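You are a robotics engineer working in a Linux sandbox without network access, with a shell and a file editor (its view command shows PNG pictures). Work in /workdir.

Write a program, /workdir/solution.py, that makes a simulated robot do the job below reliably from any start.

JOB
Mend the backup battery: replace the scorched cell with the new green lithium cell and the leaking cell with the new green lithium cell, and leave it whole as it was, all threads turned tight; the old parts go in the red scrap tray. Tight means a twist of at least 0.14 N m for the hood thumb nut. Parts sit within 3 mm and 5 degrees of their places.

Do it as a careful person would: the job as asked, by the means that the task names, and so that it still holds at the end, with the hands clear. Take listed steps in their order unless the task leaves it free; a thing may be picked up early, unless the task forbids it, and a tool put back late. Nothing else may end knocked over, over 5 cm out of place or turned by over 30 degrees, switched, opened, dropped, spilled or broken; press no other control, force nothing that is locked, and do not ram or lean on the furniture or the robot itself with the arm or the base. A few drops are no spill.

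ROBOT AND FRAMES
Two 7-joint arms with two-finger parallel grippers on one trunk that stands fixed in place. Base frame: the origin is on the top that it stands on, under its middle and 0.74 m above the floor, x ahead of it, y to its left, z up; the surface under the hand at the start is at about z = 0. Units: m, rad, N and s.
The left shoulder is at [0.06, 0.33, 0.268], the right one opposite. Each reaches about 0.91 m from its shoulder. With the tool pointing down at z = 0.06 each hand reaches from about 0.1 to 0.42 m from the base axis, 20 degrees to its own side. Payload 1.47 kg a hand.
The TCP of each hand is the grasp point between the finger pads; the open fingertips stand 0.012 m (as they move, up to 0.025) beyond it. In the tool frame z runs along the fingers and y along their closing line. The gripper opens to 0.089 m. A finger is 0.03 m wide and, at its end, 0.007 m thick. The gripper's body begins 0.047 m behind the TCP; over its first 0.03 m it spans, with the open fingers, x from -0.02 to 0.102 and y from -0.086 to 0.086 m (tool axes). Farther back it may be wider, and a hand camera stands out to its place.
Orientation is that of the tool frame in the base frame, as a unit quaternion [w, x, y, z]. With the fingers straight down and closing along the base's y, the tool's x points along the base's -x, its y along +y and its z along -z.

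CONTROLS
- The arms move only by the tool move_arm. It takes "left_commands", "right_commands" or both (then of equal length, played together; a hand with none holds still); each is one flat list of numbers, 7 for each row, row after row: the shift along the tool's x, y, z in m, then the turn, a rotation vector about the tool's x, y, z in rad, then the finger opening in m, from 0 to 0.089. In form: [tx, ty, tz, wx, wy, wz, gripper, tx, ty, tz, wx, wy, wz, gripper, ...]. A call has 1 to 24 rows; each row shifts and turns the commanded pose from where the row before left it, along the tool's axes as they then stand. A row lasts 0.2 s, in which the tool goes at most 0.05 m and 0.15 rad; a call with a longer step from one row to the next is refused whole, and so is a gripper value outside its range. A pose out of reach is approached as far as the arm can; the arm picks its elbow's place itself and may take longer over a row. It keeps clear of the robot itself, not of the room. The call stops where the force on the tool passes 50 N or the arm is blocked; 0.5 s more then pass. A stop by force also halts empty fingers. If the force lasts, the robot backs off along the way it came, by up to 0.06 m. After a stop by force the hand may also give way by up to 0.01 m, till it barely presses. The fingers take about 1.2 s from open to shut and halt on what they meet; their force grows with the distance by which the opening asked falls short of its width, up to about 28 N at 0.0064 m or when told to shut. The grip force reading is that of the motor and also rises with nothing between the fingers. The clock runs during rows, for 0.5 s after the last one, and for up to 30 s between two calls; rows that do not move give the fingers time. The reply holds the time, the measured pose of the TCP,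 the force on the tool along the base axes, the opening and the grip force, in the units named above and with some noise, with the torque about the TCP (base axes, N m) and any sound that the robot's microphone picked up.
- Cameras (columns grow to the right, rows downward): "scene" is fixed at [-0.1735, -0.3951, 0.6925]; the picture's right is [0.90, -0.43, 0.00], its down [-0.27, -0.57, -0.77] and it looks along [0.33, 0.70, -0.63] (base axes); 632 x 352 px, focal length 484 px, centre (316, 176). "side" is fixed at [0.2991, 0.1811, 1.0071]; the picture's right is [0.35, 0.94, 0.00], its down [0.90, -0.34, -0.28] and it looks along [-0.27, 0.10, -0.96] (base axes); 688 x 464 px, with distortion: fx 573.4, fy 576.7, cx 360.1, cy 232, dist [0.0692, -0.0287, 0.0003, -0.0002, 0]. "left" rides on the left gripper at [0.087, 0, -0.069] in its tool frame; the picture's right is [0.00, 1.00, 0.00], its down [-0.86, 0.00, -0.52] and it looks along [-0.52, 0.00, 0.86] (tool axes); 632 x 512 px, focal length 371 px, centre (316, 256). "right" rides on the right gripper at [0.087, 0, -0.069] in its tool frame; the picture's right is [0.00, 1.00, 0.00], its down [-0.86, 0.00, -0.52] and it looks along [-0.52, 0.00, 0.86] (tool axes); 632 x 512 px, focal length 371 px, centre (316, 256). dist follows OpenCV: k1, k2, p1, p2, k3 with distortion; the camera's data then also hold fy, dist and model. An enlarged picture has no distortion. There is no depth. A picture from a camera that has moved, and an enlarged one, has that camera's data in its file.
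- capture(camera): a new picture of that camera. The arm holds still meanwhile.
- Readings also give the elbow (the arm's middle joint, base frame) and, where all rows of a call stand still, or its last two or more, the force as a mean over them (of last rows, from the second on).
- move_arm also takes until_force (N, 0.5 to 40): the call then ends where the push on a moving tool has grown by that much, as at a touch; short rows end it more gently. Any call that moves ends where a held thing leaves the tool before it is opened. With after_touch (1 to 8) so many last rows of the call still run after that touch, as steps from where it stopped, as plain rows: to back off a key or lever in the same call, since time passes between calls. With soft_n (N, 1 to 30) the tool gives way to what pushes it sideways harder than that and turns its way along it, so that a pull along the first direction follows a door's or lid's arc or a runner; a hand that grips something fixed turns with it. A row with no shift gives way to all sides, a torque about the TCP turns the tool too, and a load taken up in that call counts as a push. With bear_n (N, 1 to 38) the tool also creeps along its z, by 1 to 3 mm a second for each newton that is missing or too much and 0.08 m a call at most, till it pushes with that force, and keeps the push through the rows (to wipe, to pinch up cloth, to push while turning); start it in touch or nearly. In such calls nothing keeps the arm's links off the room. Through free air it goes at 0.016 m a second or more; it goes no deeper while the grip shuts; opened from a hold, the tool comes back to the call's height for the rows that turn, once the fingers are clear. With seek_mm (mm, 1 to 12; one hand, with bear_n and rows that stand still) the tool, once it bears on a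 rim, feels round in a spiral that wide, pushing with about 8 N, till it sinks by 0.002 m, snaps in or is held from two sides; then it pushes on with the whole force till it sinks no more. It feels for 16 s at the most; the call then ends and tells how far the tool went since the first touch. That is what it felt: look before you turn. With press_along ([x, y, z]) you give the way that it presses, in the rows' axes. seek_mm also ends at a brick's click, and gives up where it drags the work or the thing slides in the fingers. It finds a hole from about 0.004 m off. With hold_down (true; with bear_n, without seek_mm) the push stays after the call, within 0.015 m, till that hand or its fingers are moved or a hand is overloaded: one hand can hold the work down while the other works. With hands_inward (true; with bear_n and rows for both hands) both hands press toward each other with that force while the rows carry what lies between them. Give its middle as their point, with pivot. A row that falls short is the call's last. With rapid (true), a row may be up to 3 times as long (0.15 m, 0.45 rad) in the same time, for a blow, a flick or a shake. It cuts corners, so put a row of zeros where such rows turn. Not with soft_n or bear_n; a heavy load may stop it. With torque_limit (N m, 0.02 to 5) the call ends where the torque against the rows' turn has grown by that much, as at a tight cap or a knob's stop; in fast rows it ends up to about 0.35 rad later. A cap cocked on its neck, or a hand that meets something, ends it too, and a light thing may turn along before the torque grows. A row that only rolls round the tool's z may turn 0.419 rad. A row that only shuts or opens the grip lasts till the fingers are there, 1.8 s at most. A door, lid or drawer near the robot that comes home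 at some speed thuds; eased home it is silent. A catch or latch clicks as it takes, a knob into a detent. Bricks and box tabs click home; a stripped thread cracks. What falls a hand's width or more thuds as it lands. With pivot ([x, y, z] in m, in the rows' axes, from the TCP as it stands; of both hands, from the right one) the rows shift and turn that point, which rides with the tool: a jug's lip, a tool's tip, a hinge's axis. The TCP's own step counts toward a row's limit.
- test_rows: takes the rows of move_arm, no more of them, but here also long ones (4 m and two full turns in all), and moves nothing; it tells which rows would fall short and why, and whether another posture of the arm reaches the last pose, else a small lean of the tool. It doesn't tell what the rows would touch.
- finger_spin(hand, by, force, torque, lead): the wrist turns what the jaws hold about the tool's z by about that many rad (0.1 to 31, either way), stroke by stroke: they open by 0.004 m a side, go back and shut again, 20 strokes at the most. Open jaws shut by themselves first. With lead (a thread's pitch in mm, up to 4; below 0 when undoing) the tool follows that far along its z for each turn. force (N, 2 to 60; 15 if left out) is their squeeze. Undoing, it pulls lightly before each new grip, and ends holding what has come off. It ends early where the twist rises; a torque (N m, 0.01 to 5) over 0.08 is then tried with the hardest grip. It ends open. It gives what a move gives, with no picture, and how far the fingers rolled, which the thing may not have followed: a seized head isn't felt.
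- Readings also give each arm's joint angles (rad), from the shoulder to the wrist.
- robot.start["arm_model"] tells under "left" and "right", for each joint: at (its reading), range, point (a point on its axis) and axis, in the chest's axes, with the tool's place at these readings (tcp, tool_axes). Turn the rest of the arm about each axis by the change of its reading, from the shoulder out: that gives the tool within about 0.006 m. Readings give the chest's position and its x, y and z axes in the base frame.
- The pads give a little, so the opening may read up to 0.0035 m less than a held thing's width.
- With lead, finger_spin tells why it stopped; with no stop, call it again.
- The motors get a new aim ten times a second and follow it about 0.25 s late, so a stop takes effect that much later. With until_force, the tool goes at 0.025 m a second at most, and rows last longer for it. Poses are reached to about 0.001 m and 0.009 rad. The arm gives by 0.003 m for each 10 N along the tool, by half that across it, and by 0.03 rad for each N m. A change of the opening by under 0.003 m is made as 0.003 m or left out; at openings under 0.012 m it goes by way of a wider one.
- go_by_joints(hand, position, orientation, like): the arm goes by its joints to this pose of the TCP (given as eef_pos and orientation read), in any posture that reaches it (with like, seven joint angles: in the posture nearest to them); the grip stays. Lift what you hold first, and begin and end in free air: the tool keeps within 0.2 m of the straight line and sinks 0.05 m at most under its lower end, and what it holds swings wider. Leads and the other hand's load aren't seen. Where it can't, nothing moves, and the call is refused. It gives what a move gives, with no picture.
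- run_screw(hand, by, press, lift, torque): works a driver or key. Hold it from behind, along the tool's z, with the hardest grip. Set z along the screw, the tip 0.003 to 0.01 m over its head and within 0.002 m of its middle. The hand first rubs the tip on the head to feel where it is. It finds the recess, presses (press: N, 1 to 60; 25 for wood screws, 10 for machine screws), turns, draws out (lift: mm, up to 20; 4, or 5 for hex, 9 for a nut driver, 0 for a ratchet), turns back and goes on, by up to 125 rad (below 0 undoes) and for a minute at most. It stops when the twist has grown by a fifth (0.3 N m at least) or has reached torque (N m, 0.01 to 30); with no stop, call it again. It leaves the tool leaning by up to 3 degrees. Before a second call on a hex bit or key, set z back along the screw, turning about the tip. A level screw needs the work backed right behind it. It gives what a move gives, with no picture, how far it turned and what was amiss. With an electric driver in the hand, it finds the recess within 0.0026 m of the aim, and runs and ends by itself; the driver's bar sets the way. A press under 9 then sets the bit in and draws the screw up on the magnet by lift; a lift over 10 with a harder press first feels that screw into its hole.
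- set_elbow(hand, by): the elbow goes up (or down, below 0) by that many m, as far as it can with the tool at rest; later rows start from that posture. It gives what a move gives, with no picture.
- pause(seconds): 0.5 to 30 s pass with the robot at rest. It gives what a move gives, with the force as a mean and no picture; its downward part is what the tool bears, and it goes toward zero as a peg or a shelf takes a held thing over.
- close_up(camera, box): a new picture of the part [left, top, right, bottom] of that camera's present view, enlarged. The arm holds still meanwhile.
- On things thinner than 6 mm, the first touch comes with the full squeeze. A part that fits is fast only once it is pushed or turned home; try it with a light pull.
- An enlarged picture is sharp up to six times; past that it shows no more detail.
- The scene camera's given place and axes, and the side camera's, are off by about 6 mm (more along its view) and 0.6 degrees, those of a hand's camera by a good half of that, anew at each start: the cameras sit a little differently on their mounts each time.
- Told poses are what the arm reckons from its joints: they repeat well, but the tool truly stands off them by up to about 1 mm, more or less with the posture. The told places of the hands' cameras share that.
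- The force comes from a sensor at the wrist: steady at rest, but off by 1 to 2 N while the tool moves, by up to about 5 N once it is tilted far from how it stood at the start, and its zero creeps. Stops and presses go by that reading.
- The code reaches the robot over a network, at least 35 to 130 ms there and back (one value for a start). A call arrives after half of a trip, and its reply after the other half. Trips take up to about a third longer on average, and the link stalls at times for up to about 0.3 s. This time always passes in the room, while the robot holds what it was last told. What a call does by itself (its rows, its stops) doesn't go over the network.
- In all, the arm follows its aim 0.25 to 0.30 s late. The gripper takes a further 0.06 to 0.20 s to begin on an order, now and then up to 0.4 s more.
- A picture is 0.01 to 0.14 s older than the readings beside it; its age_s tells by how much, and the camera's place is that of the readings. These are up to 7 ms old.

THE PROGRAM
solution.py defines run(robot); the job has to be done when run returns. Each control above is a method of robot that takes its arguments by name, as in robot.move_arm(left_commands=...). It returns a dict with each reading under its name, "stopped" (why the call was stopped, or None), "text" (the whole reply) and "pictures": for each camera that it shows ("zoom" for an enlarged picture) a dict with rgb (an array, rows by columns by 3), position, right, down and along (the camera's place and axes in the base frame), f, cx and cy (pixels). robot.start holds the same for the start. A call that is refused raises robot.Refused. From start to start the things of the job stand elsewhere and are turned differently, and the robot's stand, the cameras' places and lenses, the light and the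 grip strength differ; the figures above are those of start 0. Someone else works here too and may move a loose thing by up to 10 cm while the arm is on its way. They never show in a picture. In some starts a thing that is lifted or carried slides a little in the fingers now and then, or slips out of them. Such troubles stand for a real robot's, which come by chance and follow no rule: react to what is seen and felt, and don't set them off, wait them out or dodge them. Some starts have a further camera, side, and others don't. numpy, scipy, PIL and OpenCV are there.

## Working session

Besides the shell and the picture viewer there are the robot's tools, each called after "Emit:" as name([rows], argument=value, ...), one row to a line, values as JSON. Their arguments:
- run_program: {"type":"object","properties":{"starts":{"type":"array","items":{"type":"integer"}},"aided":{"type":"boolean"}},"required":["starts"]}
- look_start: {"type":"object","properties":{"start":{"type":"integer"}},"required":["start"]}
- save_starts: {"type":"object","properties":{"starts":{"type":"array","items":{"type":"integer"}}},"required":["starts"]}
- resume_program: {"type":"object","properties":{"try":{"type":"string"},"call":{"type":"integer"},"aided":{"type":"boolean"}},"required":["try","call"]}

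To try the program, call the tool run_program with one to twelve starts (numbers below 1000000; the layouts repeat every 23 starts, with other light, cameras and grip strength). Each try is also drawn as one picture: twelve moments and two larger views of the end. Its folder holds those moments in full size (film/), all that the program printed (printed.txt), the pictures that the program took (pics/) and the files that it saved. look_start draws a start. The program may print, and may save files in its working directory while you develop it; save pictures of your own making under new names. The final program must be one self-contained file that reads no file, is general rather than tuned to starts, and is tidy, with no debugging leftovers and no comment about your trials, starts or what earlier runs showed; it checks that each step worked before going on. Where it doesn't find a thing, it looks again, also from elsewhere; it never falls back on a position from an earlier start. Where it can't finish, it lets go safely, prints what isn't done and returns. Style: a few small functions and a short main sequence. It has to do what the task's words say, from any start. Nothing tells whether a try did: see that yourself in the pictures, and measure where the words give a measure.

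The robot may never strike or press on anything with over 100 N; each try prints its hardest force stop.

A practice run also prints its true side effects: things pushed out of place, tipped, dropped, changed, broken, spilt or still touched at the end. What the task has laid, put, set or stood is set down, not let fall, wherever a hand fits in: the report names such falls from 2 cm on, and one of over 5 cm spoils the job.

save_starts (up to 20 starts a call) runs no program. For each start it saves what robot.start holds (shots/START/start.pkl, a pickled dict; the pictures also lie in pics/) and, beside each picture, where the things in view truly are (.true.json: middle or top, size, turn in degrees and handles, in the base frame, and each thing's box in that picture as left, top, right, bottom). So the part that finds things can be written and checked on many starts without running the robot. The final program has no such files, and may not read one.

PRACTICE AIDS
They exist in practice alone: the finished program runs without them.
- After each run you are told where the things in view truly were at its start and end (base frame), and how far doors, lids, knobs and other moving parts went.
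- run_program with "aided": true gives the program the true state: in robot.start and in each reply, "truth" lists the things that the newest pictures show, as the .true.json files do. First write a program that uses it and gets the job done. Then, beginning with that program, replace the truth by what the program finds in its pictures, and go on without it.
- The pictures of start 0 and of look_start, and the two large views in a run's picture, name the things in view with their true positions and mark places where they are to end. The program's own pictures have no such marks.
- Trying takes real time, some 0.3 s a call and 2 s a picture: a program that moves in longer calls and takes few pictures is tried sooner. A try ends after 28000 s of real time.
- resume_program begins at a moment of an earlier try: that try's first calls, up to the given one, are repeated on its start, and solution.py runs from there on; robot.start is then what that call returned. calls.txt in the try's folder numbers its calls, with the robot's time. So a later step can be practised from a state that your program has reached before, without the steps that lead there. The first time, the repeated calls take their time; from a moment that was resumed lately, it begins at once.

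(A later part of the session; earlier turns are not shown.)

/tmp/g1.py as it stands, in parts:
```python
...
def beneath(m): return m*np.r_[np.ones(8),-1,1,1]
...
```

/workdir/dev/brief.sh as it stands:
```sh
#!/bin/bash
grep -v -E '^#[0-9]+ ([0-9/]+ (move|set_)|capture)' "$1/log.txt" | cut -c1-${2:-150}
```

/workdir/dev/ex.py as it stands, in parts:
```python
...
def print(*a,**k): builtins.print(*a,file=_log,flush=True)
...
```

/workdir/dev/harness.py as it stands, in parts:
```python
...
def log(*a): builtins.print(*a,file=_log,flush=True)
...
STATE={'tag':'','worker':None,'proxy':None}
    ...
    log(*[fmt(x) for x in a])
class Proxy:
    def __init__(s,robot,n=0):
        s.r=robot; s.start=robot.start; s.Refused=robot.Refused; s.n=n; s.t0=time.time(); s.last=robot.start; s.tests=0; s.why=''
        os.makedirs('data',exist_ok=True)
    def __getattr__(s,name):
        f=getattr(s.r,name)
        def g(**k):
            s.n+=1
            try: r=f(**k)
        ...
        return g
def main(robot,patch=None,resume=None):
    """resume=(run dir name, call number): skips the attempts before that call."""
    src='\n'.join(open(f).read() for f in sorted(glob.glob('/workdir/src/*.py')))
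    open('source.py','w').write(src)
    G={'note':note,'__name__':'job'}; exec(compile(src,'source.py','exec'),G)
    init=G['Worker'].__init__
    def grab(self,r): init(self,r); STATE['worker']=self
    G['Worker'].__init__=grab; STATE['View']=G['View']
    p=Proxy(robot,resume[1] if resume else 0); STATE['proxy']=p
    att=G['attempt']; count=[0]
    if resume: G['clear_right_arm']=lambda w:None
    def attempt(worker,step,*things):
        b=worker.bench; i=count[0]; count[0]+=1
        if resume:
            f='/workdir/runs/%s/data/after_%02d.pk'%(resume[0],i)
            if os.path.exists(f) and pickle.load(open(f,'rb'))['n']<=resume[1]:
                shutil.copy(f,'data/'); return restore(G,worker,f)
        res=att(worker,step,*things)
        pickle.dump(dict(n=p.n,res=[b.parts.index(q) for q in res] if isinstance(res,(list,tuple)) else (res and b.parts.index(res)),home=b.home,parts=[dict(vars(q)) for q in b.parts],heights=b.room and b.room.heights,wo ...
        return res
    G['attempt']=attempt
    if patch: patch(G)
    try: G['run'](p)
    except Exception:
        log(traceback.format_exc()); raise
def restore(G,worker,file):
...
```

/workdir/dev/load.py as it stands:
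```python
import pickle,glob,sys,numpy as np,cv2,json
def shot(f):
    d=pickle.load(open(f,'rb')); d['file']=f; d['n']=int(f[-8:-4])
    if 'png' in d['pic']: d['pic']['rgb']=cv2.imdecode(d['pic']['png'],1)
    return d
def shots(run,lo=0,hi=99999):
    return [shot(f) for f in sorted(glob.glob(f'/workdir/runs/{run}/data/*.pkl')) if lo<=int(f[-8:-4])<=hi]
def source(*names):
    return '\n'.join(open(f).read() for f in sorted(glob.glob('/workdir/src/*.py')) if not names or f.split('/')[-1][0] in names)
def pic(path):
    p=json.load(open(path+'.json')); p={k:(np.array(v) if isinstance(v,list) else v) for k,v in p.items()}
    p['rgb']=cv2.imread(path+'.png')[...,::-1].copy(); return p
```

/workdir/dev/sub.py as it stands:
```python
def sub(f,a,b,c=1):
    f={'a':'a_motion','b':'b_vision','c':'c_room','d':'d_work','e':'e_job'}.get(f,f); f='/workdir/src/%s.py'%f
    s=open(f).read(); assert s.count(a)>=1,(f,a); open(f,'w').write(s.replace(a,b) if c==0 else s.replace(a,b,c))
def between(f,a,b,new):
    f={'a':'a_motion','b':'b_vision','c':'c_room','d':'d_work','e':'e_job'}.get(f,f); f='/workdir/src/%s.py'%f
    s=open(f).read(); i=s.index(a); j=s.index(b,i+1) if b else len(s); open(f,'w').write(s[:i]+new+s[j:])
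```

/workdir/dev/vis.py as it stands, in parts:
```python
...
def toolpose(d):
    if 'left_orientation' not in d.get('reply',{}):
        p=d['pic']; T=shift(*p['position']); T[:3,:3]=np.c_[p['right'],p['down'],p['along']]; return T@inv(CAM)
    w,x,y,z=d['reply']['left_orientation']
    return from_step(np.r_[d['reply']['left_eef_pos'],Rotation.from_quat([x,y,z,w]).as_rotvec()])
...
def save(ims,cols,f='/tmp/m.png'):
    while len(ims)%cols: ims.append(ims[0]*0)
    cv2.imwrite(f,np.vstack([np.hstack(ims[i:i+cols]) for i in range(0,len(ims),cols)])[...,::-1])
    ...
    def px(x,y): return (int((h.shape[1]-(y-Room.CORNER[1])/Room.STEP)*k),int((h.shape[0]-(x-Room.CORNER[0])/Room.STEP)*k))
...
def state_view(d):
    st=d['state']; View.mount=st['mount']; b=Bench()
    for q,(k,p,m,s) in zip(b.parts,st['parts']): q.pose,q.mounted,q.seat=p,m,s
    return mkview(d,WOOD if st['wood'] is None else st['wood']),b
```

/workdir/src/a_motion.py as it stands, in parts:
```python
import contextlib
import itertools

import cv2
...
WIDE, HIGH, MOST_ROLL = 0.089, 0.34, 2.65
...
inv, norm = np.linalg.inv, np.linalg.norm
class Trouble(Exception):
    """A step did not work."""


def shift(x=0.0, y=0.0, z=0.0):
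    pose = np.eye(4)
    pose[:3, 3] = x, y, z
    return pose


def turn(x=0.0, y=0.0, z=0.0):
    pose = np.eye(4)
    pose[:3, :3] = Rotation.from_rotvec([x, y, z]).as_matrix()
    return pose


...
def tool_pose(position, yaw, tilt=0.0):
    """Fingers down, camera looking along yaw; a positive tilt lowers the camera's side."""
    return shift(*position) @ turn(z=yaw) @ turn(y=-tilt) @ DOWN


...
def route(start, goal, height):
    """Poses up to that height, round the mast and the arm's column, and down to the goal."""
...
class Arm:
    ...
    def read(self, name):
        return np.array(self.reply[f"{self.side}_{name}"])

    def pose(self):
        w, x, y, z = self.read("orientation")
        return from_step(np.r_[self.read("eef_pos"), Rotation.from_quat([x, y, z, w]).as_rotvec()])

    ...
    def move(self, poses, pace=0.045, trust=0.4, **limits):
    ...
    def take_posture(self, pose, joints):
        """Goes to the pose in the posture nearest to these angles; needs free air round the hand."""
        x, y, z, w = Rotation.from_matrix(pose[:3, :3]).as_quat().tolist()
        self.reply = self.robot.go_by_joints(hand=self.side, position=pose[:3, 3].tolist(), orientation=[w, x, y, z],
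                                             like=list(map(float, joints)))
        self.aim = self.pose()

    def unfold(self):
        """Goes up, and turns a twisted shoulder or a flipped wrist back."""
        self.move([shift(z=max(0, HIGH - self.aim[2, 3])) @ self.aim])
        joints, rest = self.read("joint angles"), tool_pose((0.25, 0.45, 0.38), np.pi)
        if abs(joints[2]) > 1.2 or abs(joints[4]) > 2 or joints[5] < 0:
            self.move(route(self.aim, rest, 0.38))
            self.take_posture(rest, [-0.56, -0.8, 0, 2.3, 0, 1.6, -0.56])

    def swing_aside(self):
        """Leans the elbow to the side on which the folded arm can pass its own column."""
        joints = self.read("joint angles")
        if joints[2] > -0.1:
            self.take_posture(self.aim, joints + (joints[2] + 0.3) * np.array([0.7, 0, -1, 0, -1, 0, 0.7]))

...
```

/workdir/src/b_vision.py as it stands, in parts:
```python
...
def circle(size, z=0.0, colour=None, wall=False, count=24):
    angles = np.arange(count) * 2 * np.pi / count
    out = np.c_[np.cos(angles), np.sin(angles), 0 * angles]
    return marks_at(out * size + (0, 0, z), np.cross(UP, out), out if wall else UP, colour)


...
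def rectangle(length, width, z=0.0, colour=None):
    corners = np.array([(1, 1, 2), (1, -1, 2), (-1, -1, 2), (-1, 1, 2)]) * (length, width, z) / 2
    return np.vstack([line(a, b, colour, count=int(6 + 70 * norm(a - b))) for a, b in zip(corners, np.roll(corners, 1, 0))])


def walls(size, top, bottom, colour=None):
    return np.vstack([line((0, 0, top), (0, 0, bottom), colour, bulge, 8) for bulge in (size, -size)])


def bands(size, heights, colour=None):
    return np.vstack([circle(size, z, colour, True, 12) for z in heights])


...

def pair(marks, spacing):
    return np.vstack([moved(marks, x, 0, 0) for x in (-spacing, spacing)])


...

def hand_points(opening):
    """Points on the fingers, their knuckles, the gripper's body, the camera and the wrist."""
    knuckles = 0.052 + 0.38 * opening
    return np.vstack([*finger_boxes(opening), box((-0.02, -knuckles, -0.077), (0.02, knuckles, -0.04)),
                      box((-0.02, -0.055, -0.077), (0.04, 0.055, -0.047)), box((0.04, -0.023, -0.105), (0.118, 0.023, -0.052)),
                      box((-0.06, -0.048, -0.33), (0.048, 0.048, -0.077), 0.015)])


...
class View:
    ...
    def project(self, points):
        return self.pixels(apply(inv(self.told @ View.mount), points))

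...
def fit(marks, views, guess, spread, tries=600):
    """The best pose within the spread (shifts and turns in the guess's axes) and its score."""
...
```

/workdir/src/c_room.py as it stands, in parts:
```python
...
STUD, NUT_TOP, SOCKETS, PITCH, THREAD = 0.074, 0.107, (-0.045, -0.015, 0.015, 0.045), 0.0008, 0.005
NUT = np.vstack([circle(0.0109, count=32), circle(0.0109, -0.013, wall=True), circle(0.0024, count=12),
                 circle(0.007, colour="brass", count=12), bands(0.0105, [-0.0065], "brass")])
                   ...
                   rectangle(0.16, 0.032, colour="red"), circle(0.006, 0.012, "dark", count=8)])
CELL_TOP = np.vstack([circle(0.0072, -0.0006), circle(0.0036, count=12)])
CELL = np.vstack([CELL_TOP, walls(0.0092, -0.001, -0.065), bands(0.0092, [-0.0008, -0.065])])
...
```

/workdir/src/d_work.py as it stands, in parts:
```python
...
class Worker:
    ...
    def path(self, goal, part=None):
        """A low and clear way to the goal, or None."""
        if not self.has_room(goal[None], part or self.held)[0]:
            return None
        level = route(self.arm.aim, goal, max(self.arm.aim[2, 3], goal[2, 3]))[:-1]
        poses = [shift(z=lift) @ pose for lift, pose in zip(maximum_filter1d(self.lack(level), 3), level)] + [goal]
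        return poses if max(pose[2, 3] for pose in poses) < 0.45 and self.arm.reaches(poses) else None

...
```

View /workdir/runs/031_start47/film.png

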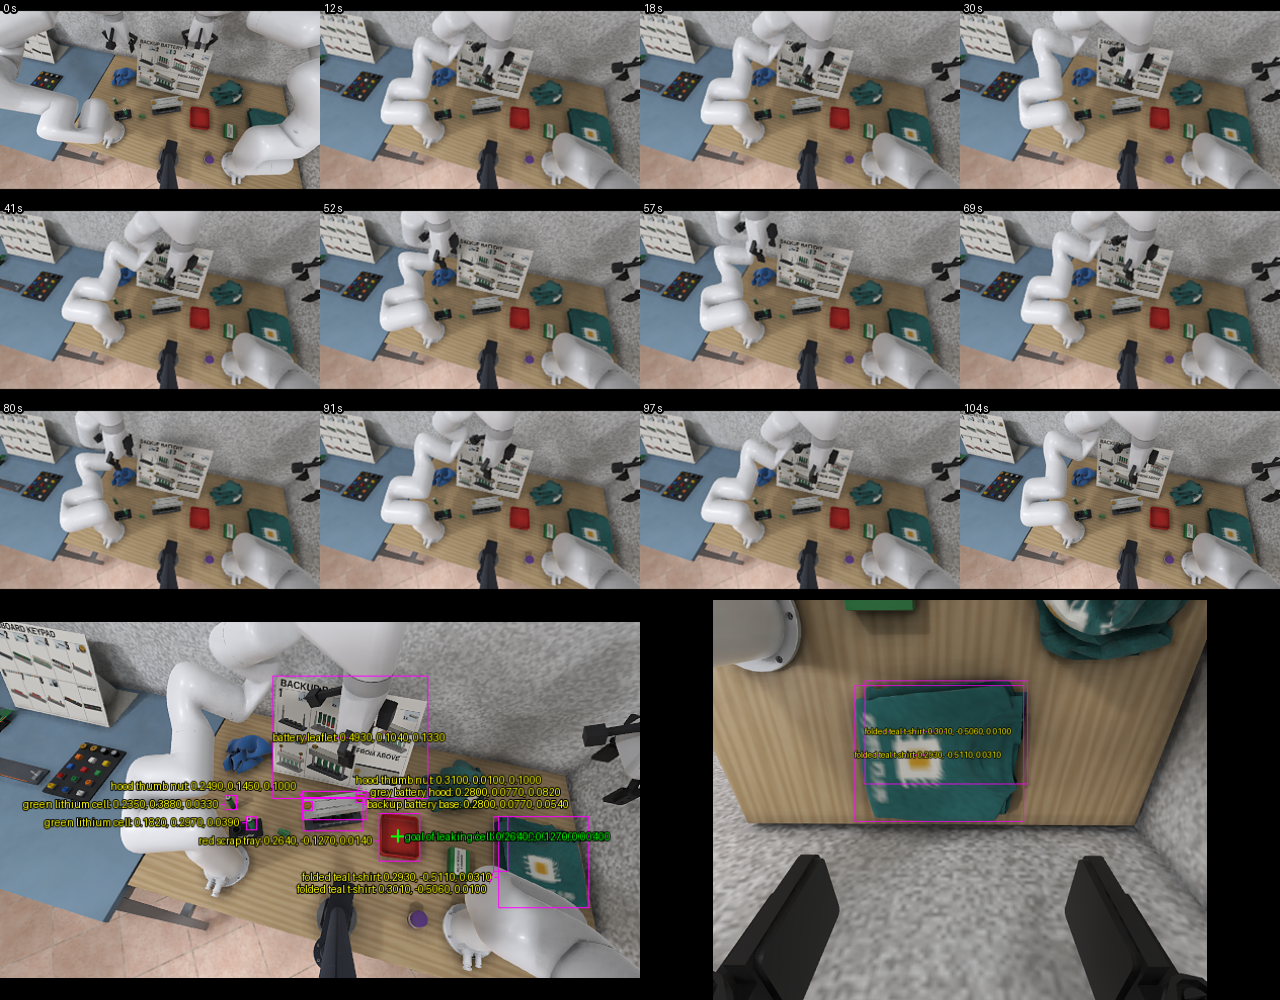

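```bash
cd /workdir; python3 - <<'EOF'
s=open('dev/harness.py').read()
s=s.replace("""        res=att(worker,step,*things)
""","""        if i>=STATE.get('stop',999): raise Done()
        res=att(worker,step,*things)
""").replace("""    try: G['run'](p)
""","""    try: G['run'](p)
    except Done: log('DONE')
""").replace("class Proxy:","class Done(BaseException): pass\nclass Proxy:").replace("def main(robot,patch=None,resume=None):\n","def main(robot,patch=None,resume=None,stop=999,drop=None):\n").replace("    open('source.py','w').write(src)\n","    open('source.py','w').write(src); STATE['stop']=stop; STATE['drop']=drop\n")
open('dev/harness.py','w').write(s)
EOF
cat > dev/stub.sh <<'EOF'
#!/bin/bash
# usage: stub.sh ["extra python keyword args"]
cat > /workdir/solution.py <<F
import sys
sys.path.insert(0,'/workdir/dev')
import harness
def run(robot): harness.main(robot,$1)
F
EOF
dev/stub.sh "stop=5"; cat solution.py
```

```text
import sys
sys.path.insert(0,'/workdir/dev')
import harness
def run(robot): harness.main(robot,stop=5)
```

Emit:
run_program(starts=[47,53,70,76,93,99], aided=true)

```text
start 47: the program ran to its end; ended at 101 s after 217 calls; force stops 0; side effects: none; picture: runs/032_start47/film.png
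truly, at the start (base frame, m): backup battery base middle [0.28, 0.077, 0.054], turned -66.0 degrees; green lithium cell middle [0.261, 0.118, 0.043], turned -66.0 degrees; green lithium cell middle [0.235, 0.388, 0.033], turned -23.0 degrees; green lithium cell middle [0.286, 0.064, 0.043], turned -66.0 degrees; green lithium cell middle [0.182, 0.297, 0.039], turned -64.0 degrees; red contact board middle [0.28, 0.077, 0.083], turned -66.0 degrees; grey battery hood middle [0.28, 0.077, 0.082], turned -66.0 degrees; hood thumb nut middle [0.249, 0.145, 0.1], turned -66.0 degrees; hood thumb nut middle [0.31, 0.01, 0.1], turned -66.0 degrees; scorched cell middle [0.274, 0.091, 0.043], turned -66.0 degrees; leaking cell middle [0.298, 0.036, 0.043], turned -66.0 degrees; red scrap tray top [0.264, -0.127, 0.004], turned 97.0 degrees; battery leaflet middle [0.493, 0.104, 0.133], turned -89.0 degrees; blue cloth middle [0.431, 0.425, 0.022], its own corners [[0.35, 0.464, 0.009], [0.375, 0.434, 0.001], [0.477, 0.326, 0.001], [0.423, 0.507, 0.006]], 21% lying open; teal t-shirt middle [0.479, -0.283, 0.035], its own corners (two of the hem, then the upper outer ends) [[0.56, -0.288, 0.002], [0.484, -0.306, 0.001], [0.463, -0.185, 0.001], [0.54, -0.356, 0.003]], the middle of its top edge [0.387, -0.231, 0.002], 17% lying open; new cell holder middle [0.171, 0.319, 0.01], turned -64.0 degrees
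truly, at the end (base frame, m): backup battery base middle [0.28, 0.077, 0.054], turned -66.0 degrees; green lithium cell middle [0.261, 0.118, 0.043], turned -66.0 degrees; green lithium cell middle [0.235, 0.388, 0.033], turned -23.0 degrees; green lithium cell middle [0.286, 0.064, 0.043], turned -66.0 degrees; green lithium cell middle [0.182, 0.297, 0.039], turned -64.0 degrees; red contact board middle [0.28, 0.077, 0.083], turned -66.0 degrees; grey battery hood middle [0.28, 0.077, 0.082], turned -66.0 degrees; hood thumb nut middle [0.249, 0.145, 0.1], turned -66.0 degrees; hood thumb nut middle [0.31, 0.01, 0.1], turned -66.0 degrees; scorched cell middle [0.274, 0.091, 0.043], turned -66.0 degrees; leaking cell middle [0.298, 0.036, 0.043], turned -66.0 degrees; red scrap tray top [0.264, -0.127, 0.004], turned 97.0 degrees; folded teal t-shirt middle [0.293, -0.511, 0.031], turned -89.0 degrees; six pole terminal middle [0.188, 0.202, 0.011], turned -92.0 degrees; new cell holder middle [0.171, 0.319, 0.01], turned -64.0 degrees; folded teal t-shirt middle [0.301, -0.506, 0.01], turned -91.0 degrees
survey: the views of the battery do not agree
survey: the views of the battery do not agree
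survey: the views of the battery do not agree
survey: the views of the battery do not agree
survey: the views of the battery do not agree
survey: the views of the battery do not agree
survey: the views of the battery do not agree
survey: the views of the battery do not agree
Not done: 'survey' and the steps after it.

start 53: the program ran to its end; ended at 224 s after 140 calls; force stops 0; side effects: none; picture: runs/032_start53/film.png
truly, at the start (base frame, m): backup battery base middle [0.313, 0.306, 0.054], turned -95.0 degrees; green lithium cell middle [0.317, 0.351, 0.043], turned -95.0 degrees; green lithium cell middle [0.259, 0.429, 0.009], turned 127.0 degrees; green lithium cell middle [0.312, 0.291, 0.043], turned -95.0 degrees; green lithium cell middle [0.139, 0.492, 0.033], turned 23.0 degrees; red contact board middle [0.313, 0.306, 0.083], turned -95.0 degrees; grey battery hood middle [0.313, 0.306, 0.082], turned -95.0 degrees; hood thumb nut middle [0.319, 0.379, 0.1], turned -95.0 degrees; hood thumb nut middle [0.307, 0.232, 0.1], turned -95.0 degrees; scorched cell middle [0.314, 0.321, 0.043], turned -95.0 degrees; leaking cell middle [0.309, 0.261, 0.043], turned -95.0 degrees; red scrap tray top [0.247, 0.032, 0.004], turned -19.0 degrees; battery leaflet middle [0.5, 0.192, 0.133], turned -94.0 degrees; teal t-shirt middle [0.479, -0.183, 0.035], its own corners (two of the hem, then the upper outer ends) [[0.56, -0.188, 0.002], [0.484, -0.206, 0.001], [0.463, -0.085, 0.001], [0.54, -0.256, 0.003]], the middle of its top edge [0.387, -0.131, 0.002], 17% lying open; blue cloth middle [0.431, 0.525, 0.022], its own corners [[0.35, 0.564, 0.009], [0.375, 0.534, 0.001], [0.477, 0.426, 0.001], [0.423, 0.607, 0.006]], 21%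 lying open; red scrap tray middle [0.247, 0.032, 0.014], turned 161.0 degrees
truly, at the end (base frame, m): backup battery base middle [0.313, 0.306, 0.054], turned -95.0 degrees; green lithium cell middle [0.317, 0.351, 0.043], turned -95.0 degrees; green lithium cell middle [0.128, 0.592, 0.033], turned 0.0 degrees; green lithium cell middle [0.312, 0.291, 0.043], turned -95.0 degrees; green lithium cell middle [0.139, 0.492, 0.033], turned 23.0 degrees; grey battery hood middle [0.313, 0.306, 0.082], turned -95.0 degrees; hood thumb nut middle [0.319, 0.379, 0.1], turned -95.0 degrees; hood thumb nut middle [0.307, 0.232, 0.1], turned -95.0 degrees; scorched cell middle [0.314, 0.321, 0.043], turned -95.0 degrees; leaking cell middle [0.309, 0.261, 0.043], turned -95.0 degrees; red scrap tray top [0.247, 0.032, 0.004], turned -19.0 degrees; new cell holder middle [0.2, 0.421, 0.01], turned -90.0 degrees; blue cloth middle [0.431, 0.525, 0.022], its own corners [[0.35, 0.564, 0.009], [0.375, 0.534, 0.001], [0.477, 0.426, 0.001], [0.423, 0.607, 0.006]], 21% lying open; six pole terminal middle [0.188, 0.302, 0.011], turned -92.0 degrees; folded teal t-shirt middle [0.293, -0.411, 0.031], turned -89.0 degrees; folded teal t-shirt middle [0.301, -0.406, 0.01], turned -91.0 degrees

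start 70: the program ran to its end; ended at 130 s after 222 calls; force stops 0; side effects: none; picture: runs/032_start70/film.png
truly, at the start (base frame, m): backup battery base middle [0.28, 0.077, 0.054], turned -66.0 degrees; green lithium cell middle [0.261, 0.118, 0.043], turned -66.0 degrees; green lithium cell middle [0.235, 0.388, 0.033], turned -23.0 degrees; green lithium cell middle [0.286, 0.064, 0.043], turned -66.0 degrees; green lithium cell middle [0.182, 0.297, 0.039], turned -64.0 degrees; grey battery hood middle [0.28, 0.077, 0.082], turned -66.0 degrees; hood thumb nut middle [0.249, 0.145, 0.1], turned -66.0 degrees; hood thumb nut middle [0.31, 0.01, 0.1], turned -66.0 degrees; scorched cell middle [0.274, 0.091, 0.043], turned -66.0 degrees; leaking cell middle [0.298, 0.036, 0.043], turned -66.0 degrees; red scrap tray top [0.265, -0.127, 0.004], turned 97.0 degrees; blue cloth middle [0.43, 0.425, 0.022], its own corners [[0.35, 0.465, 0.009], [0.375, 0.435, 0.001], [0.477, 0.326, 0.001], [0.423, 0.507, 0.006]], 21% lying open; battery leaflet middle [0.493, 0.105, 0.133], turned -89.0 degrees; new cell holder middle [0.171, 0.319, 0.01], turned -64.0 degrees; six pole terminal middle [0.188, 0.202, 0.011], turned -92.0 degrees; teal t-shirt middle [0.479, -0.283, 0.035], its own corners (two of the hem, then the upper outer ends) [[0.56, -0.287, 0.002], [0.484, -0.306, 0.001], [0.463, -0.184, 0.001], [0.54, -0.356, 0.003]], the middle of its top edge [0.387, -0.23, 0.002], 17% lying open
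truly, at the end (base frame, m): backup battery base middle [0.28, 0.077, 0.054], turned -66.0 degrees; green lithium cell middle [0.261, 0.118, 0.043], turned -66.0 degrees; green lithium cell middle [0.235, 0.388, 0.033], turned -23.0 degrees; green lithium cell middle [0.286, 0.064, 0.043], turned -66.0 degrees; green lithium cell middle [0.182, 0.297, 0.039], turned -64.0 degrees; red contact board middle [0.28, 0.077, 0.083], turned -66.0 degrees; grey battery hood middle [0.28, 0.077, 0.082], turned -66.0 degrees; hood thumb nut middle [0.249, 0.145, 0.1], turned -66.0 degrees; hood thumb nut middle [0.31, 0.01, 0.1], turned -66.0 degrees; scorched cell middle [0.274, 0.091, 0.043], turned -66.0 degrees; leaking cell middle [0.298, 0.036, 0.043], turned -66.0 degrees; red scrap tray top [0.265, -0.127, 0.004], turned 97.0 degrees; folded teal t-shirt middle [0.293, -0.511, 0.031], turned -89.0 degrees; six pole terminal middle [0.188, 0.202, 0.011], turned -92.0 degrees; new cell holder middle [0.171, 0.319, 0.01], turned -64.0 degrees; folded teal t-shirt middle [0.302, -0.506, 0.01], turned -91.0 degrees
survey: the views of the battery do not agree
survey: the views of the battery do not agree
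survey: the views of the battery do not agree
survey: the views of the battery do not agree
survey: the views of the battery do not agree
survey: the views of the battery do not agree
survey: the views of the battery do not agree
survey: the views of the battery do not agree
Not done: 'survey' and the steps after it.

start 76: the program ran to its end; ended at 117 s after 61 calls; force stops 0; side effects: none; picture: runs/032_start76/film.png
truly, at the start (base frame, m): backup battery base middle [0.313, 0.306, 0.054], turned -95.0 degrees; green lithium cell middle [0.316, 0.351, 0.043], turned -95.0 degrees; green lithium cell middle [0.259, 0.429, 0.009], turned 127.0 degrees; green lithium cell middle [0.312, 0.291, 0.043], turned -95.0 degrees; green lithium cell middle [0.139, 0.492, 0.033], turned 23.0 degrees; red contact board middle [0.313, 0.306, 0.083], turned -95.0 degrees; grey battery hood middle [0.313, 0.306, 0.082], turned -95.0 degrees; hood thumb nut middle [0.319, 0.38, 0.1], turned -95.0 degrees; hood thumb nut middle [0.307, 0.232, 0.1], turned -95.0 degrees; scorched cell middle [0.314, 0.321, 0.043], turned -95.0 degrees; leaking cell middle [0.309, 0.261, 0.043], turned -95.0 degrees; battery leaflet middle [0.5, 0.192, 0.133], turned -94.0 degrees; blue cloth middle [0.43, 0.525, 0.022], its own corners [[0.35, 0.565, 0.009], [0.375, 0.535, 0.001], [0.477, 0.426, 0.001], [0.423, 0.607, 0.006]], 21% lying open; teal t-shirt middle [0.479, -0.183, 0.035], its own corners (two of the hem, then the upper outer ends) [[0.56, -0.187, 0.002], [0.484, -0.206, 0.001], [0.463, -0.084, 0.001], [0.54, -0.256, 0.003]], the middle of its top edge [0.387, -0.13, 0.002], 17% lying open; new cell holder middle [0.198, 0.42, 0.01], turned -92.0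 degrees; red scrap tray middle [0.247, 0.032, 0.014], turned 161.0 degrees
truly, at the end (base frame, m): backup battery base middle [0.313, 0.306, 0.054], turned -95.0 degrees; green lithium cell middle [0.316, 0.351, 0.043], turned -95.0 degrees; green lithium cell middle [0.259, 0.429, 0.009], turned 127.0 degrees; green lithium cell middle [0.312, 0.291, 0.043], turned -95.0 degrees; green lithium cell middle [0.139, 0.492, 0.033], turned 23.0 degrees; red contact board middle [0.313, 0.306, 0.083], turned -95.0 degrees; grey battery hood middle [0.313, 0.306, 0.082], turned -95.0 degrees; hood thumb nut middle [0.319, 0.38, 0.1], turned -95.0 degrees; hood thumb nut middle [0.307, 0.232, 0.1], turned -95.0 degrees; scorched cell middle [0.314, 0.321, 0.043], turned -95.0 degrees; leaking cell middle [0.309, 0.261, 0.043], turned -95.0 degrees; six pole terminal middle [0.188, 0.302, 0.011], turned -92.0 degrees; battery leaflet middle [0.5, 0.192, 0.133], turned -94.0 degrees; red scrap tray middle [0.247, 0.032, 0.014], turned 161.0 degrees; new cell holder middle [0.198, 0.42, 0.01], turned -92.0 degrees; folded teal t-shirt middle [0.293, -0.411, 0.031], turned -89.0 degrees

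start 93: the program ran to its end; ended at 175 s after 229 calls; force stops 0; side effects: none; picture: runs/032_start93/film.png
truly, at the start (base frame, m): backup battery base middle [0.28, 0.077, 0.054], turned -66.0 degrees; green lithium cell middle [0.261, 0.118, 0.043], turned -66.0 degrees; green lithium cell middle [0.235, 0.388, 0.033], turned -23.0 degrees; green lithium cell middle [0.286, 0.064, 0.043], turned -66.0 degrees; green lithium cell middle [0.182, 0.297, 0.039], turned -64.0 degrees; red contact board middle [0.28, 0.077, 0.083], turned -66.0 degrees; grey battery hood middle [0.28, 0.077, 0.082], turned -66.0 degrees; hood thumb nut middle [0.249, 0.145, 0.1], turned -66.0 degrees; hood thumb nut middle [0.31, 0.01, 0.1], turned -66.0 degrees; scorched cell middle [0.274, 0.091, 0.043], turned -66.0 degrees; leaking cell middle [0.298, 0.036, 0.043], turned -66.0 degrees; red scrap tray top [0.264, -0.127, 0.004], turned 97.0 degrees; battery leaflet middle [0.493, 0.104, 0.133], turned -89.0 degrees; blue cloth middle [0.431, 0.425, 0.022], its own corners [[0.35, 0.464, 0.009], [0.375, 0.434, 0.001], [0.477, 0.326, 0.001], [0.423, 0.507, 0.006]], 21% lying open; six pole terminal middle [0.188, 0.202, 0.011], turned -92.0 degrees; new cell holder middle [0.171, 0.319, 0.01], turned -64.0 degrees
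truly, at the end (base frame, m): backup battery base middle [0.28, 0.077, 0.054], turned -66.0 degrees; green lithium cell middle [0.261, 0.118, 0.043], turned -66.0 degrees; green lithium cell middle [0.235, 0.388, 0.033], turned -23.0 degrees; green lithium cell middle [0.286, 0.064, 0.043], turned -66.0 degrees; green lithium cell middle [0.284, 0.255, 0.033], turned -86.0 degrees; grey battery hood middle [0.28, 0.077, 0.082], turned -66.0 degrees; hood thumb nut middle [0.249, 0.145, 0.1], turned -66.0 degrees; hood thumb nut middle [0.31, 0.01, 0.1], turned -66.0 degrees; scorched cell middle [0.274, 0.091, 0.043], turned -66.0 degrees; leaking cell middle [0.298, 0.036, 0.043], turned -66.0 degrees; red scrap tray top [0.264, -0.127, 0.004], turned 97.0 degrees; six pole terminal middle [0.188, 0.202, 0.011], turned -92.0 degrees; new cell holder middle [0.171, 0.319, 0.01], turned -64.0 degrees; blue cloth middle [0.431, 0.425, 0.022], its own corners [[0.35, 0.464, 0.009], [0.375, 0.434, 0.001], [0.477, 0.326, 0.001], [0.423, 0.507, 0.006]], 21% lying open; battery leaflet middle [0.493, 0.104, 0.133], turned -89.0 degrees; folded teal t-shirt middle [0.293, -0.511, 0.031], turned -89.0 degrees

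start 99: the program ran to its end; ended at 226 s after 137 calls; force stops 0; side effects: none; picture: runs/032_start99/film.png
truly, at the start (base frame, m): backup battery base middle [0.313, 0.306, 0.054], turned -95.0 degrees; green lithium cell middle [0.317, 0.351, 0.043], turned -95.0 degrees; green lithium cell middle [0.259, 0.429, 0.009], turned 127.0 degrees; green lithium cell middle [0.312, 0.291, 0.043], turned -95.0 degrees; green lithium cell middle [0.139, 0.492, 0.033], turned 23.0 degrees; red contact board middle [0.313, 0.306, 0.083], turned -95.0 degrees; grey battery hood middle [0.313, 0.306, 0.082], turned -95.0 degrees; hood thumb nut middle [0.319, 0.379, 0.1], turned -95.0 degrees; hood thumb nut middle [0.307, 0.232, 0.1], turned -95.0 degrees; scorched cell middle [0.314, 0.321, 0.043], turned -95.0 degrees; leaking cell middle [0.309, 0.261, 0.043], turned -95.0 degrees; red scrap tray top [0.247, 0.032, 0.004], turned -19.0 degrees; battery leaflet middle [0.5, 0.192, 0.133], turned -94.0 degrees; blue cloth middle [0.431, 0.525, 0.022], its own corners [[0.35, 0.564, 0.009], [0.375, 0.534, 0.001], [0.477, 0.426, 0.001], [0.423, 0.607, 0.006]], 21% lying open; red scrap tray middle [0.247, 0.032, 0.014], turned 161.0 degrees; teal t-shirt middle [0.479, -0.183, 0.035], its own corners (two of the hem, then the upper outer ends) [[0.56, -0.188, 0.002], [0.484, -0.206, 0.001], [0.463, -0.085, 0.001], [0.54, -0.256, 0.003]], the middle of its top edge [0.387, -0.131, 0.002], 17% lying open
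truly, at the end (base frame, m): backup battery base middle [0.313, 0.306, 0.054], turned -95.0 degrees; green lithium cell middle [0.317, 0.351, 0.043], turned -95.0 degrees; green lithium cell middle [0.066, 0.593, 0.033], turned -19.0 degrees; green lithium cell middle [0.312, 0.291, 0.043], turned -95.0 degrees; green lithium cell middle [0.139, 0.492, 0.033], turned 23.0 degrees; red contact board middle [0.313, 0.306, 0.083], turned -95.0 degrees; grey battery hood middle [0.313, 0.306, 0.082], turned -95.0 degrees; hood thumb nut middle [0.319, 0.379, 0.1], turned -95.0 degrees; hood thumb nut middle [0.307, 0.232, 0.1], turned -95.0 degrees; scorched cell middle [0.314, 0.321, 0.043], turned -95.0 degrees; leaking cell middle [0.309, 0.261, 0.043], turned -95.0 degrees; red scrap tray top [0.247, 0.032, 0.004], turned -19.0 degrees; new cell holder middle [0.202, 0.424, 0.01], turned -93.0 degrees; six pole terminal middle [0.188, 0.302, 0.011], turned -92.0 degrees; folded teal t-shirt middle [0.293, -0.411, 0.031], turned -89.0 degrees; folded teal t-shirt middle [0.301, -0.406, 0.01], turned -91.0 degrees
```

```bash
cd /workdir; head -24 runs/032_start47/log.txt | cut -c1-260; echo; head -14 runs/032_start93/log.txt | cut -c1-260; echo ---; dev/brief.sh runs/032_start76 200 | tail -12;  for s in 53 99; do dev/brief.sh runs/032_start$s 130 | grep -E 'TROUB|=====|tests'; done
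```

```text
#1 4/1 move r 15  p [0.3193, -0.421, 0.3603] F [-0.1, -0.3, -0.6] Tz 0.0 w 0.0888 J [-0.3, -0.7, -0.1, 2.2, -0.0, 1.6, -1.9] 
===== survey 0 @1
#2 5/2 move l 1  p [0.4095, 0.3422, 0.3027] F [-0.1, -0.1, 0.0] Tz 0.01 w 0.0888 J [1.2, -0.9, -0.9, 2.2, -0.6, 1.6, -2.6] 
#3 6/2 move l 1  p [0.4087, 0.3419, 0.3398] F [0.0, 0.0, -0.3] Tz -0.01 w 0.0888 J [1.2, -0.8, -0.8, 2.1, -0.6, 1.7, -2.6] 
   (1 tests failed; last: left hand would fall short: row 5, 6, 7 (row 5: the arm would meet the robot's body; short by 0.007 m and 0.035 rad; another posture of the arm reaches the last)
#6 9/3 move l 14  p [0.286, 0.2895, 0.34] F [-0.1, 0.0, -0.1] Tz 0.0 w 0.0888 J [2.0, -1.6, -0.5, 2.3, -0.7, 2.3, -3.1] 
#7 capture
#9 12/5 move l 12  p [0.2833, 0.057, 0.34] F [-0.2, 0.2, -0.2] Tz 0.0 w 0.0888 J [2.9, -1.5, -0.7, 2.0, -1.0, 2.3, -3.1] 
#10 13/5 set_ l 0 {'by': 0.3} p [0.2833, 0.0573, 0.34] F [-0.3, 0.1, -0.1] Tz 0.0 w 0.0888 J [2.9, -1.5, -0.7, 2.0, -1.0, 2.3, -3.1] 
#11 capture
find battery 0.329 (284 74 1 up1.0: 0.33) (267 68 1 up1.0: 0.20) (249 67 0 up1.0: 0.15) (268 63 2 up1.0: 0.14) (288 63 -3 up1.0: 0.22) (285 75 3 up1.0: 0.33)
confirm battery 0.490 [0.0161 0.0101 -0.0206] [0.2845 0.0739 0.0014] -65.612
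TROUBLE the views of the battery do not agree 
===== survey 1 @28
   (17 tests failed; last: left hand would fall short: row 2, 3, 4, 5, 6, 7, 8, 9 (row 2: joint 1, 7 at its end (1 is at the shoulder); short by 0.007 m and 0.332 rad; another posture of )
#29 19/15 move l 1  p [0.2833, 0.0573, 0.34] F [-0.3, 0.0, 0.0] Tz 0.0 w 0.0888 J [2.9, -1.5, -0.7, 2.0, -1.0, 2.3, -3.1] 
#30 21/16 move l 4 {'until_force': 12} p [0.2836, 0.0575, 0.3806] F [-0.2, -0.1, -0.2] Tz -0.01 w 0.0888 J [2.9, -1.4, -0.7, 1.9, -1.0, 2.3, -3.1] 
#31 22/16 move l 1  p [0.2836, 0.0574, 0.3804] F [-0.2, -0.1, -0.2] Tz 0.0 w 0.0888 J [2.9, -1.4, -0.7, 1.9, -1.0, 2.3, -3.1] 
#32 23/16 move l 1  p [0.2836, 0.0574, 0.3804] F [-0.3, -0.1, -0.2] Tz 0.0 w 0.0888 J [2.9, -1.4, -0.7, 1.9, -1.0, 2.3, -3.1] 
   (1 tests failed; last: left hand would fall short: row 9, 12 (row 9: the arm would meet the robot's body; short by 0.018 m and 0.035 rad; another posture of the arm reaches the last p)
#35 25/17 move l 7  p [0.2897, 0.278, 0.3397] F [0.0, 0.0, -0.1] Tz 0.0 w 0.0888 J [2.4, -1.7, -0.4, 2.2, -0.8, 2.5, -2.9] 
#36 capture
confirm battery 0.573 [-1.54 5.70 0.49] [0.2830 0.0796 0.0019] -65.676
TROUBLE the views of the battery do not agree 

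#1 4/1 move r 14  p [0.3199, -0.4206, 0.3602] F [0.4, -0.3, -0.1] Tz 0.01 w 0.0887 J [0.1, -0.7, -0.3, 2.2, -0.2, 1.6, -1.7] 
===== survey 0 @1
#2 5/1 move l 1  p [0.3568, 0.295, 0.3562] F [0.0, -0.1, 0.0] Tz 0.0 w 0.0887 J [0.8, -0.7, -0.4, 2.2, -0.3, 1.6, -2.7] 
#3 6/2 move l 1  p [0.3568, 0.295, 0.3562] F [-0.1, 0.2, 0.1] Tz 0.0 w 0.0887 J [0.8, -0.7, -0.4, 2.2, -0.3, 1.6, -2.7] 
#5 11/4 move l 24  p [0.2907, 0.4343, 0.356] F [0.2, 0.1, 0.1] Tz -0.01 w 0.0887 J [-0.2, -0.8, -0.1, 2.3, -0.1, 1.6, -0.3] 
#6 15/5 move l 14  p [0.2537, 0.513, 0.34] F [0.4, 0.1, 0.0] Tz 0.0 w 0.0887 J [-0.8, -0.7, 0.0, 2.3, 0.0, 1.5, 1.0] 
#7 capture
#9 18/7 move l 12  p [0.2849, 0.2888, 0.3397] F [0.3, 0.1, 0.1] Tz 0.0 w 0.0887 J [-0.6, -1.0, 0.4, 2.4, 0.4, 1.7, 1.4] 
#10 capture
#12 21/9 move l 12  p [0.283, 0.0568, 0.3394] F [0.2, 0.3, 0.0] Tz 0.01 w 0.0887 J [-0.5, -0.9, 0.9, 2.1, 0.6, 1.7, 1.5] 
#13 23/9 set_ l 0 {'by': 0.3} p [0.2834, 0.0572, 0.3396] F [0.2, 0.4, 0.0] Tz 0.0 w 0.0887 J [0.6, -0.4, 0.2, 2.1, 0.1, 1.4, 2.0] 
#14 capture
#16 27/11 move l 14  p [0.3125, -0.141, 0.3393] F [0.3, 0.3, 0.0] Tz 0.01 w 0.0887 J [0.8, 0.2, 0.4, 1.5, -0.1, 1.5, 1.0] 
#17 capture
---
find holder 0.640 (199 419 18 up1.0: 0.64) (198 423 17 up1.0: 0.54) (201 419 18 up1.0: 0.55) (198 419 17 up1.0: 0.64) (218 395 19 up1.0: 0.25) (199 447 18 up1.0: 0.25)
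confirm holder 0.672 [0.0000 0.0000 0.0000] [0.1985 0.4190 0.0180] 88.392
find new cell 0.468 (139 492 64 up1.0: 0.47) (276 -182 7 up0.0: 0.24) (187 -181 7 up0.0: 0.24) (290 -182 6 up0.0: 0.19) (285 448 8 up0.0: 0.43) (276 -187 7 up0.0: 0.24)
confirm new cell 0.468 [0.0000 0.0000 0.0000] [0.1391 0.4920 0.0639] -172.225
find new cell 0.412 (187 -181 7 up0.0: 0.24) (276 -181 7 up0.0: 0.24) (290 -183 7 up0.0: 0.19) (287 446 8 up0.0: 0.41) (226 404 8 up0.0: 0.36) (188 -177 9 up0.0: 0.21)
polarity 0.339 0.193
confirm new cell 0.435 [-1.16 2.06 -0.30] [0.2854 0.4481 0.0077] 36.670
===== stand up early new cell 0 @53
===== stand up early new cell 0 @57
===== stand up early new cell 0 @57
===== stand up early new cell 0 @61
DONE
===== survey 0 @1
===== stand up early new cell 0 @55
===== stand up early new cell 0 @59
===== stand up early new cell 0 @132
===== stand up early new cell 0 @136
===== survey 0 @1
===== stand up early new cell 0 @54
===== stand up early new cell 0 @58
===== stand up early new cell 0 @129
===== stand up early new cell 0 @133
```

```bash
cd /workdir/dev; ls ../runs/031_start49/pics | grep png | tail -5; cat > /tmp/v1.py <<'EOF'
import sys; sys.path.insert(0,'/workdir/dev')
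from vis import *
fs=sorted(glob.glob('/workdir/runs/031_start49/pics/*_left.png'),key=lambda f:int(f.split('/')[-1].split('_')[0]))
P=np.array([0.21,0.134,0.01]); c=[]
for f in fs[-45:]:
    p=pic(f[:-4]); q=np.c_[p['right'],p['down'],p['along']].T@(P-p['position']); px=q[:2]/q[2]*p['f']+(316,256)
    if 40<px[0]<590 and 40<px[1]<470 and q[2]<0.25:
        im=cv2.resize(cv2.getRectSubPix(p['rgb'],(130,130),tuple(map(float,px))),None,fx=2,fy=2,interpolation=cv2.INTER_CUBIC); cv2.putText(im,f.split('/')[-1][:4],(4,14),0,0.5,(255,255,255)); c.append(im)
save(c[-10:],5)
EOF
python3 /tmp/v1.py
```

```text
830_left.png
833_left.png
841_left.png
994_left.png
997_left.png
```

View /tmp/m.png

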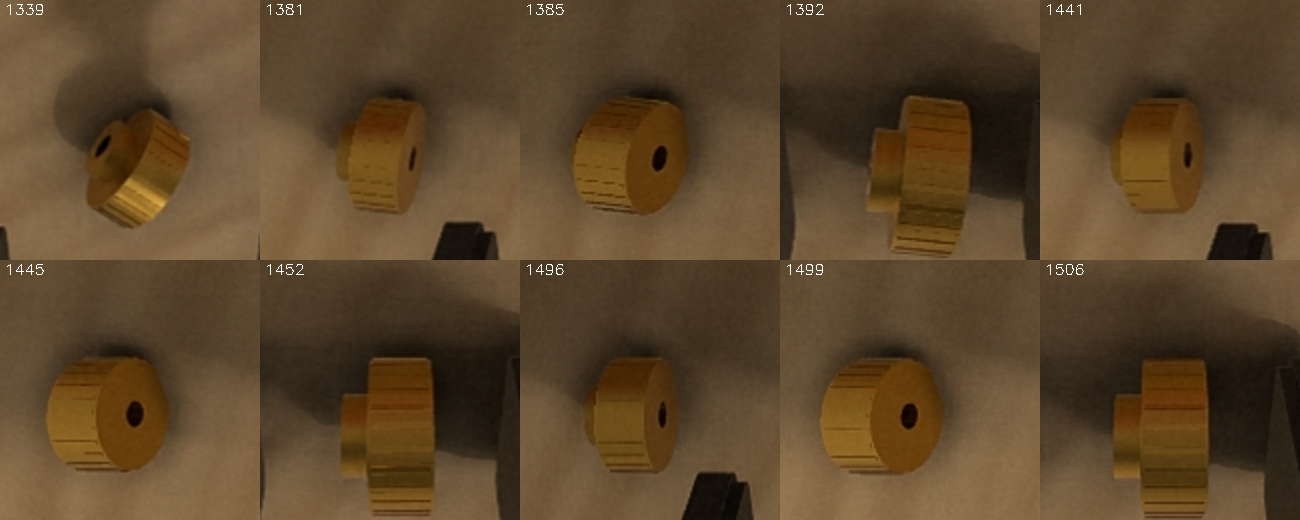

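```bash
cd /workdir; cp -r src /tmp/src_031; cat > /tmp/e1.py <<'EOF'
from sub import *
sub('a','import contextlib\n','import contextlib\nimport functools\n')
sub('a','''    """A step did not work."""
''','''    """A step did not work."""


class OutOfReach(Trouble):
    """The hand cannot get at a part."""
''')
between('a','    def unfold(self):','    def swing_aside','''    def unfold(self):
        """Goes up, and turns a wound-up wrist or a twisted shoulder back."""
        self.move([shift(z=max(0, HIGH - self.aim[2, 3])) @ self.aim])
        joints, rest = self.read("joint angles"), tool_pose((0.25, 0.45, 0.38), np.pi)
        if abs(joints[6]) > 2.2:
            self.move([self.aim @ turn(z=-0.4 * joints[6])])
        if abs(joints[0]) > 2 or abs(joints[2]) > 1.2 or abs(joints[4]) > 2 or joints[5] < 0:
            self.move(route(self.aim, rest, 0.38))
            self.take_posture(rest, [-0.56, -0.8, 0, 2.3, 0, 1.6, -0.56])

''')
sub('b','''def pair(marks, spacing):''','''def beneath(*marks):
    return np.vstack(marks) * np.where(np.arange(11) == 8, -1, 1)


def pair(marks, spacing):''')
sub('b','def hand_points(opening):','@functools.cache\ndef hand_points(opening):')
between('c','NUT = np.vstack(','CELL_TOP =','''NUT = np.vstack([circle(0.0109, count=32), circle(0.0024, count=12), circle(0.007, colour="brass", count=12),
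                 circle(0.0109, -0.009, wall=True), bands(0.0105, [-0.0045], "brass")])
FALLEN_NUT = np.vstack([NUT, circle(0.0109, wall=True), walls(0.0109, 0, -0.009),
                        beneath(circle(0.0109, -0.009, count=32), circle(0.0058, -0.013), circle(0.0024, -0.013, count=12),
                                circle(0.0085, -0.009, "brass", count=12))])
HOOD = np.vstack([rectangle(0.176, 0.052), pair(circle(0.003, count=10), STUD), rectangle(0.168, 0.044, colour="grey")])
FALLEN_HOOD = np.vstack([HOOD, beneath(rectangle(0.176, 0.052, -0.023), pair(circle(0.003, -0.002, count=10), STUD),
                                       rectangle(0.14, 0.02, -0.002, "grey"))])
BOARD = np.vstack([rectangle(0.168, 0.038), pair(circle(0.005, 0.0144, count=16), STUD),
                   rectangle(0.16, 0.032, colour="red"), circle(0.006, 0.012, "dark", count=8)])
FALLEN_BOARD = np.vstack([BOARD[:-8], beneath(rectangle(0.168, 0.038, -0.0016), rectangle(0.16, 0.032, -0.0016, "red"),
                                              *(pair(circle(0.004, -0.002, count=12), x) for x in SOCKETS[2:]))])
''')
EOF
PYTHONPATH=dev python3 /tmp/e1.py; cat /tmp/d3.py; grep -n "LYING\|\.rests\|\.last\b\|off_the_bench" src/*.py | cut -c1-110
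```

```text
import sys; sys.path.insert(0,'/workdir/dev')
from fake import *
S=shots('029_start16',762,799); d=S[-1]; vs=[state_view(x)[0] for x in S]; v,b=state_view(shots('029_start16',800,841)[0]); print(len(S))
b.room=Room(vs); b.room.heights[b.room.footprint(b.bodies(None),0.012)]=0
w=fake(b); c=b.spares[1]; print(c.pose[:3,3]); raise_cell(w,c)
src/c_room.py:27:LYING = shift(0.0325, 0, 0.0092) @ turn(y=np.pi / 2)
src/c_room.py:52:        self.pose = self.last = None
src/c_room.py:58:        self.rests = [self.upright, shift(z=0.071), LYING, LYING] if self.cell else [self.upr
src/c_room.py:61:        self.pose, self.last = None, self.pose
src/c_room.py:216:                for seed in self.room.search(marks, views, part.rests, allowed)]
src/c_room.py:222:            reverse = part.last is not None and pose[:3, 0] @ part.last[:3, 0] < 0
src/d_work.py:12:def off_the_bench(part, pose, tool):
src/d_work.py:19:    return off_the_bench(cell, pose, tool @ shift(offset, 0, -PAD))
src/d_work.py:33:    return [off_the_bench(part, pose, tool)
src/d_work.py:275:        for grip, rest in itertools.product(RAISING_GRIPS[:2] * part.cell, spins(LYING, 2)):
```

```bash
cd /workdir/dev; cat > /tmp/n1.py <<'EOF'
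import sys; sys.path.insert(0,'/workdir/dev')
from vis import *
OLD=np.vstack([circle(0.0109, count=32), circle(0.0109, -0.013, wall=True), circle(0.0024, count=12), circle(0.007, colour="brass", count=12), bands(0.0105, [-0.0065], "brass")])
for run in ['030_start16','030_start19','030_start20','030_start7','032_start93','032_start99']:
    S=shots(run); out=[]
    for d in S[12::max(1,len(S)//40)]:
        if not d['state']: continue
        v,b=state_view(d)
        for i,n in enumerate(b.nuts):
            if n.pose is None or d['state']['held']==5+i: continue
            px=v.project(n.pose[:3,3]); dist=norm(v.told[:3,3]-n.pose[:3,3])
            if 40<px[0]<590 and 40<px[1]<400 and dist<0.3 and np.isfinite(v.layers[0,int(px[1]),int(px[0])]):
                r=[fit(m,[v],n.pose,(0.002,0.002,0.0003,0,0,0),300) for m in (OLD,NUT,FALLEN_NUT)]
                out.append([q for p,q in r]+[norm((p-r[0][0])[:2,3])*1000 for p,q in r[1:]])
    out=np.array(out); print(run,len(out),np.round(np.median(out,0),2),np.round(np.percentile(out,10,0)[:3],2),np.round(np.percentile(out,90,0)[3:],2))
EOF
python3 /tmp/n1.py
```

```text
030_start16 15 [0.77 0.8  0.75 0.05 0.08] [0.69 0.73 0.7 ] [0.33 0.18]
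030_start19 23 [0.78 0.81 0.75 0.04 0.06] [0.67 0.7  0.66] [0.12 0.32]
030_start20 34 [0.76 0.79 0.74 0.04 0.06] [0.4  0.42 0.38] [0.2  0.21]
030_start7 15 [0.75 0.79 0.72 0.03 0.04] [0.52 0.52 0.49] [0.1  0.18]
032_start93 4 [0.73 0.76 0.71 0.05 0.05] [0.72 0.75 0.69] [0.09 0.09]
032_start99 4 [0.62 0.62 0.59 0.24 0.34] [0.48 0.49 0.5 ] [1.28 1.35]
```

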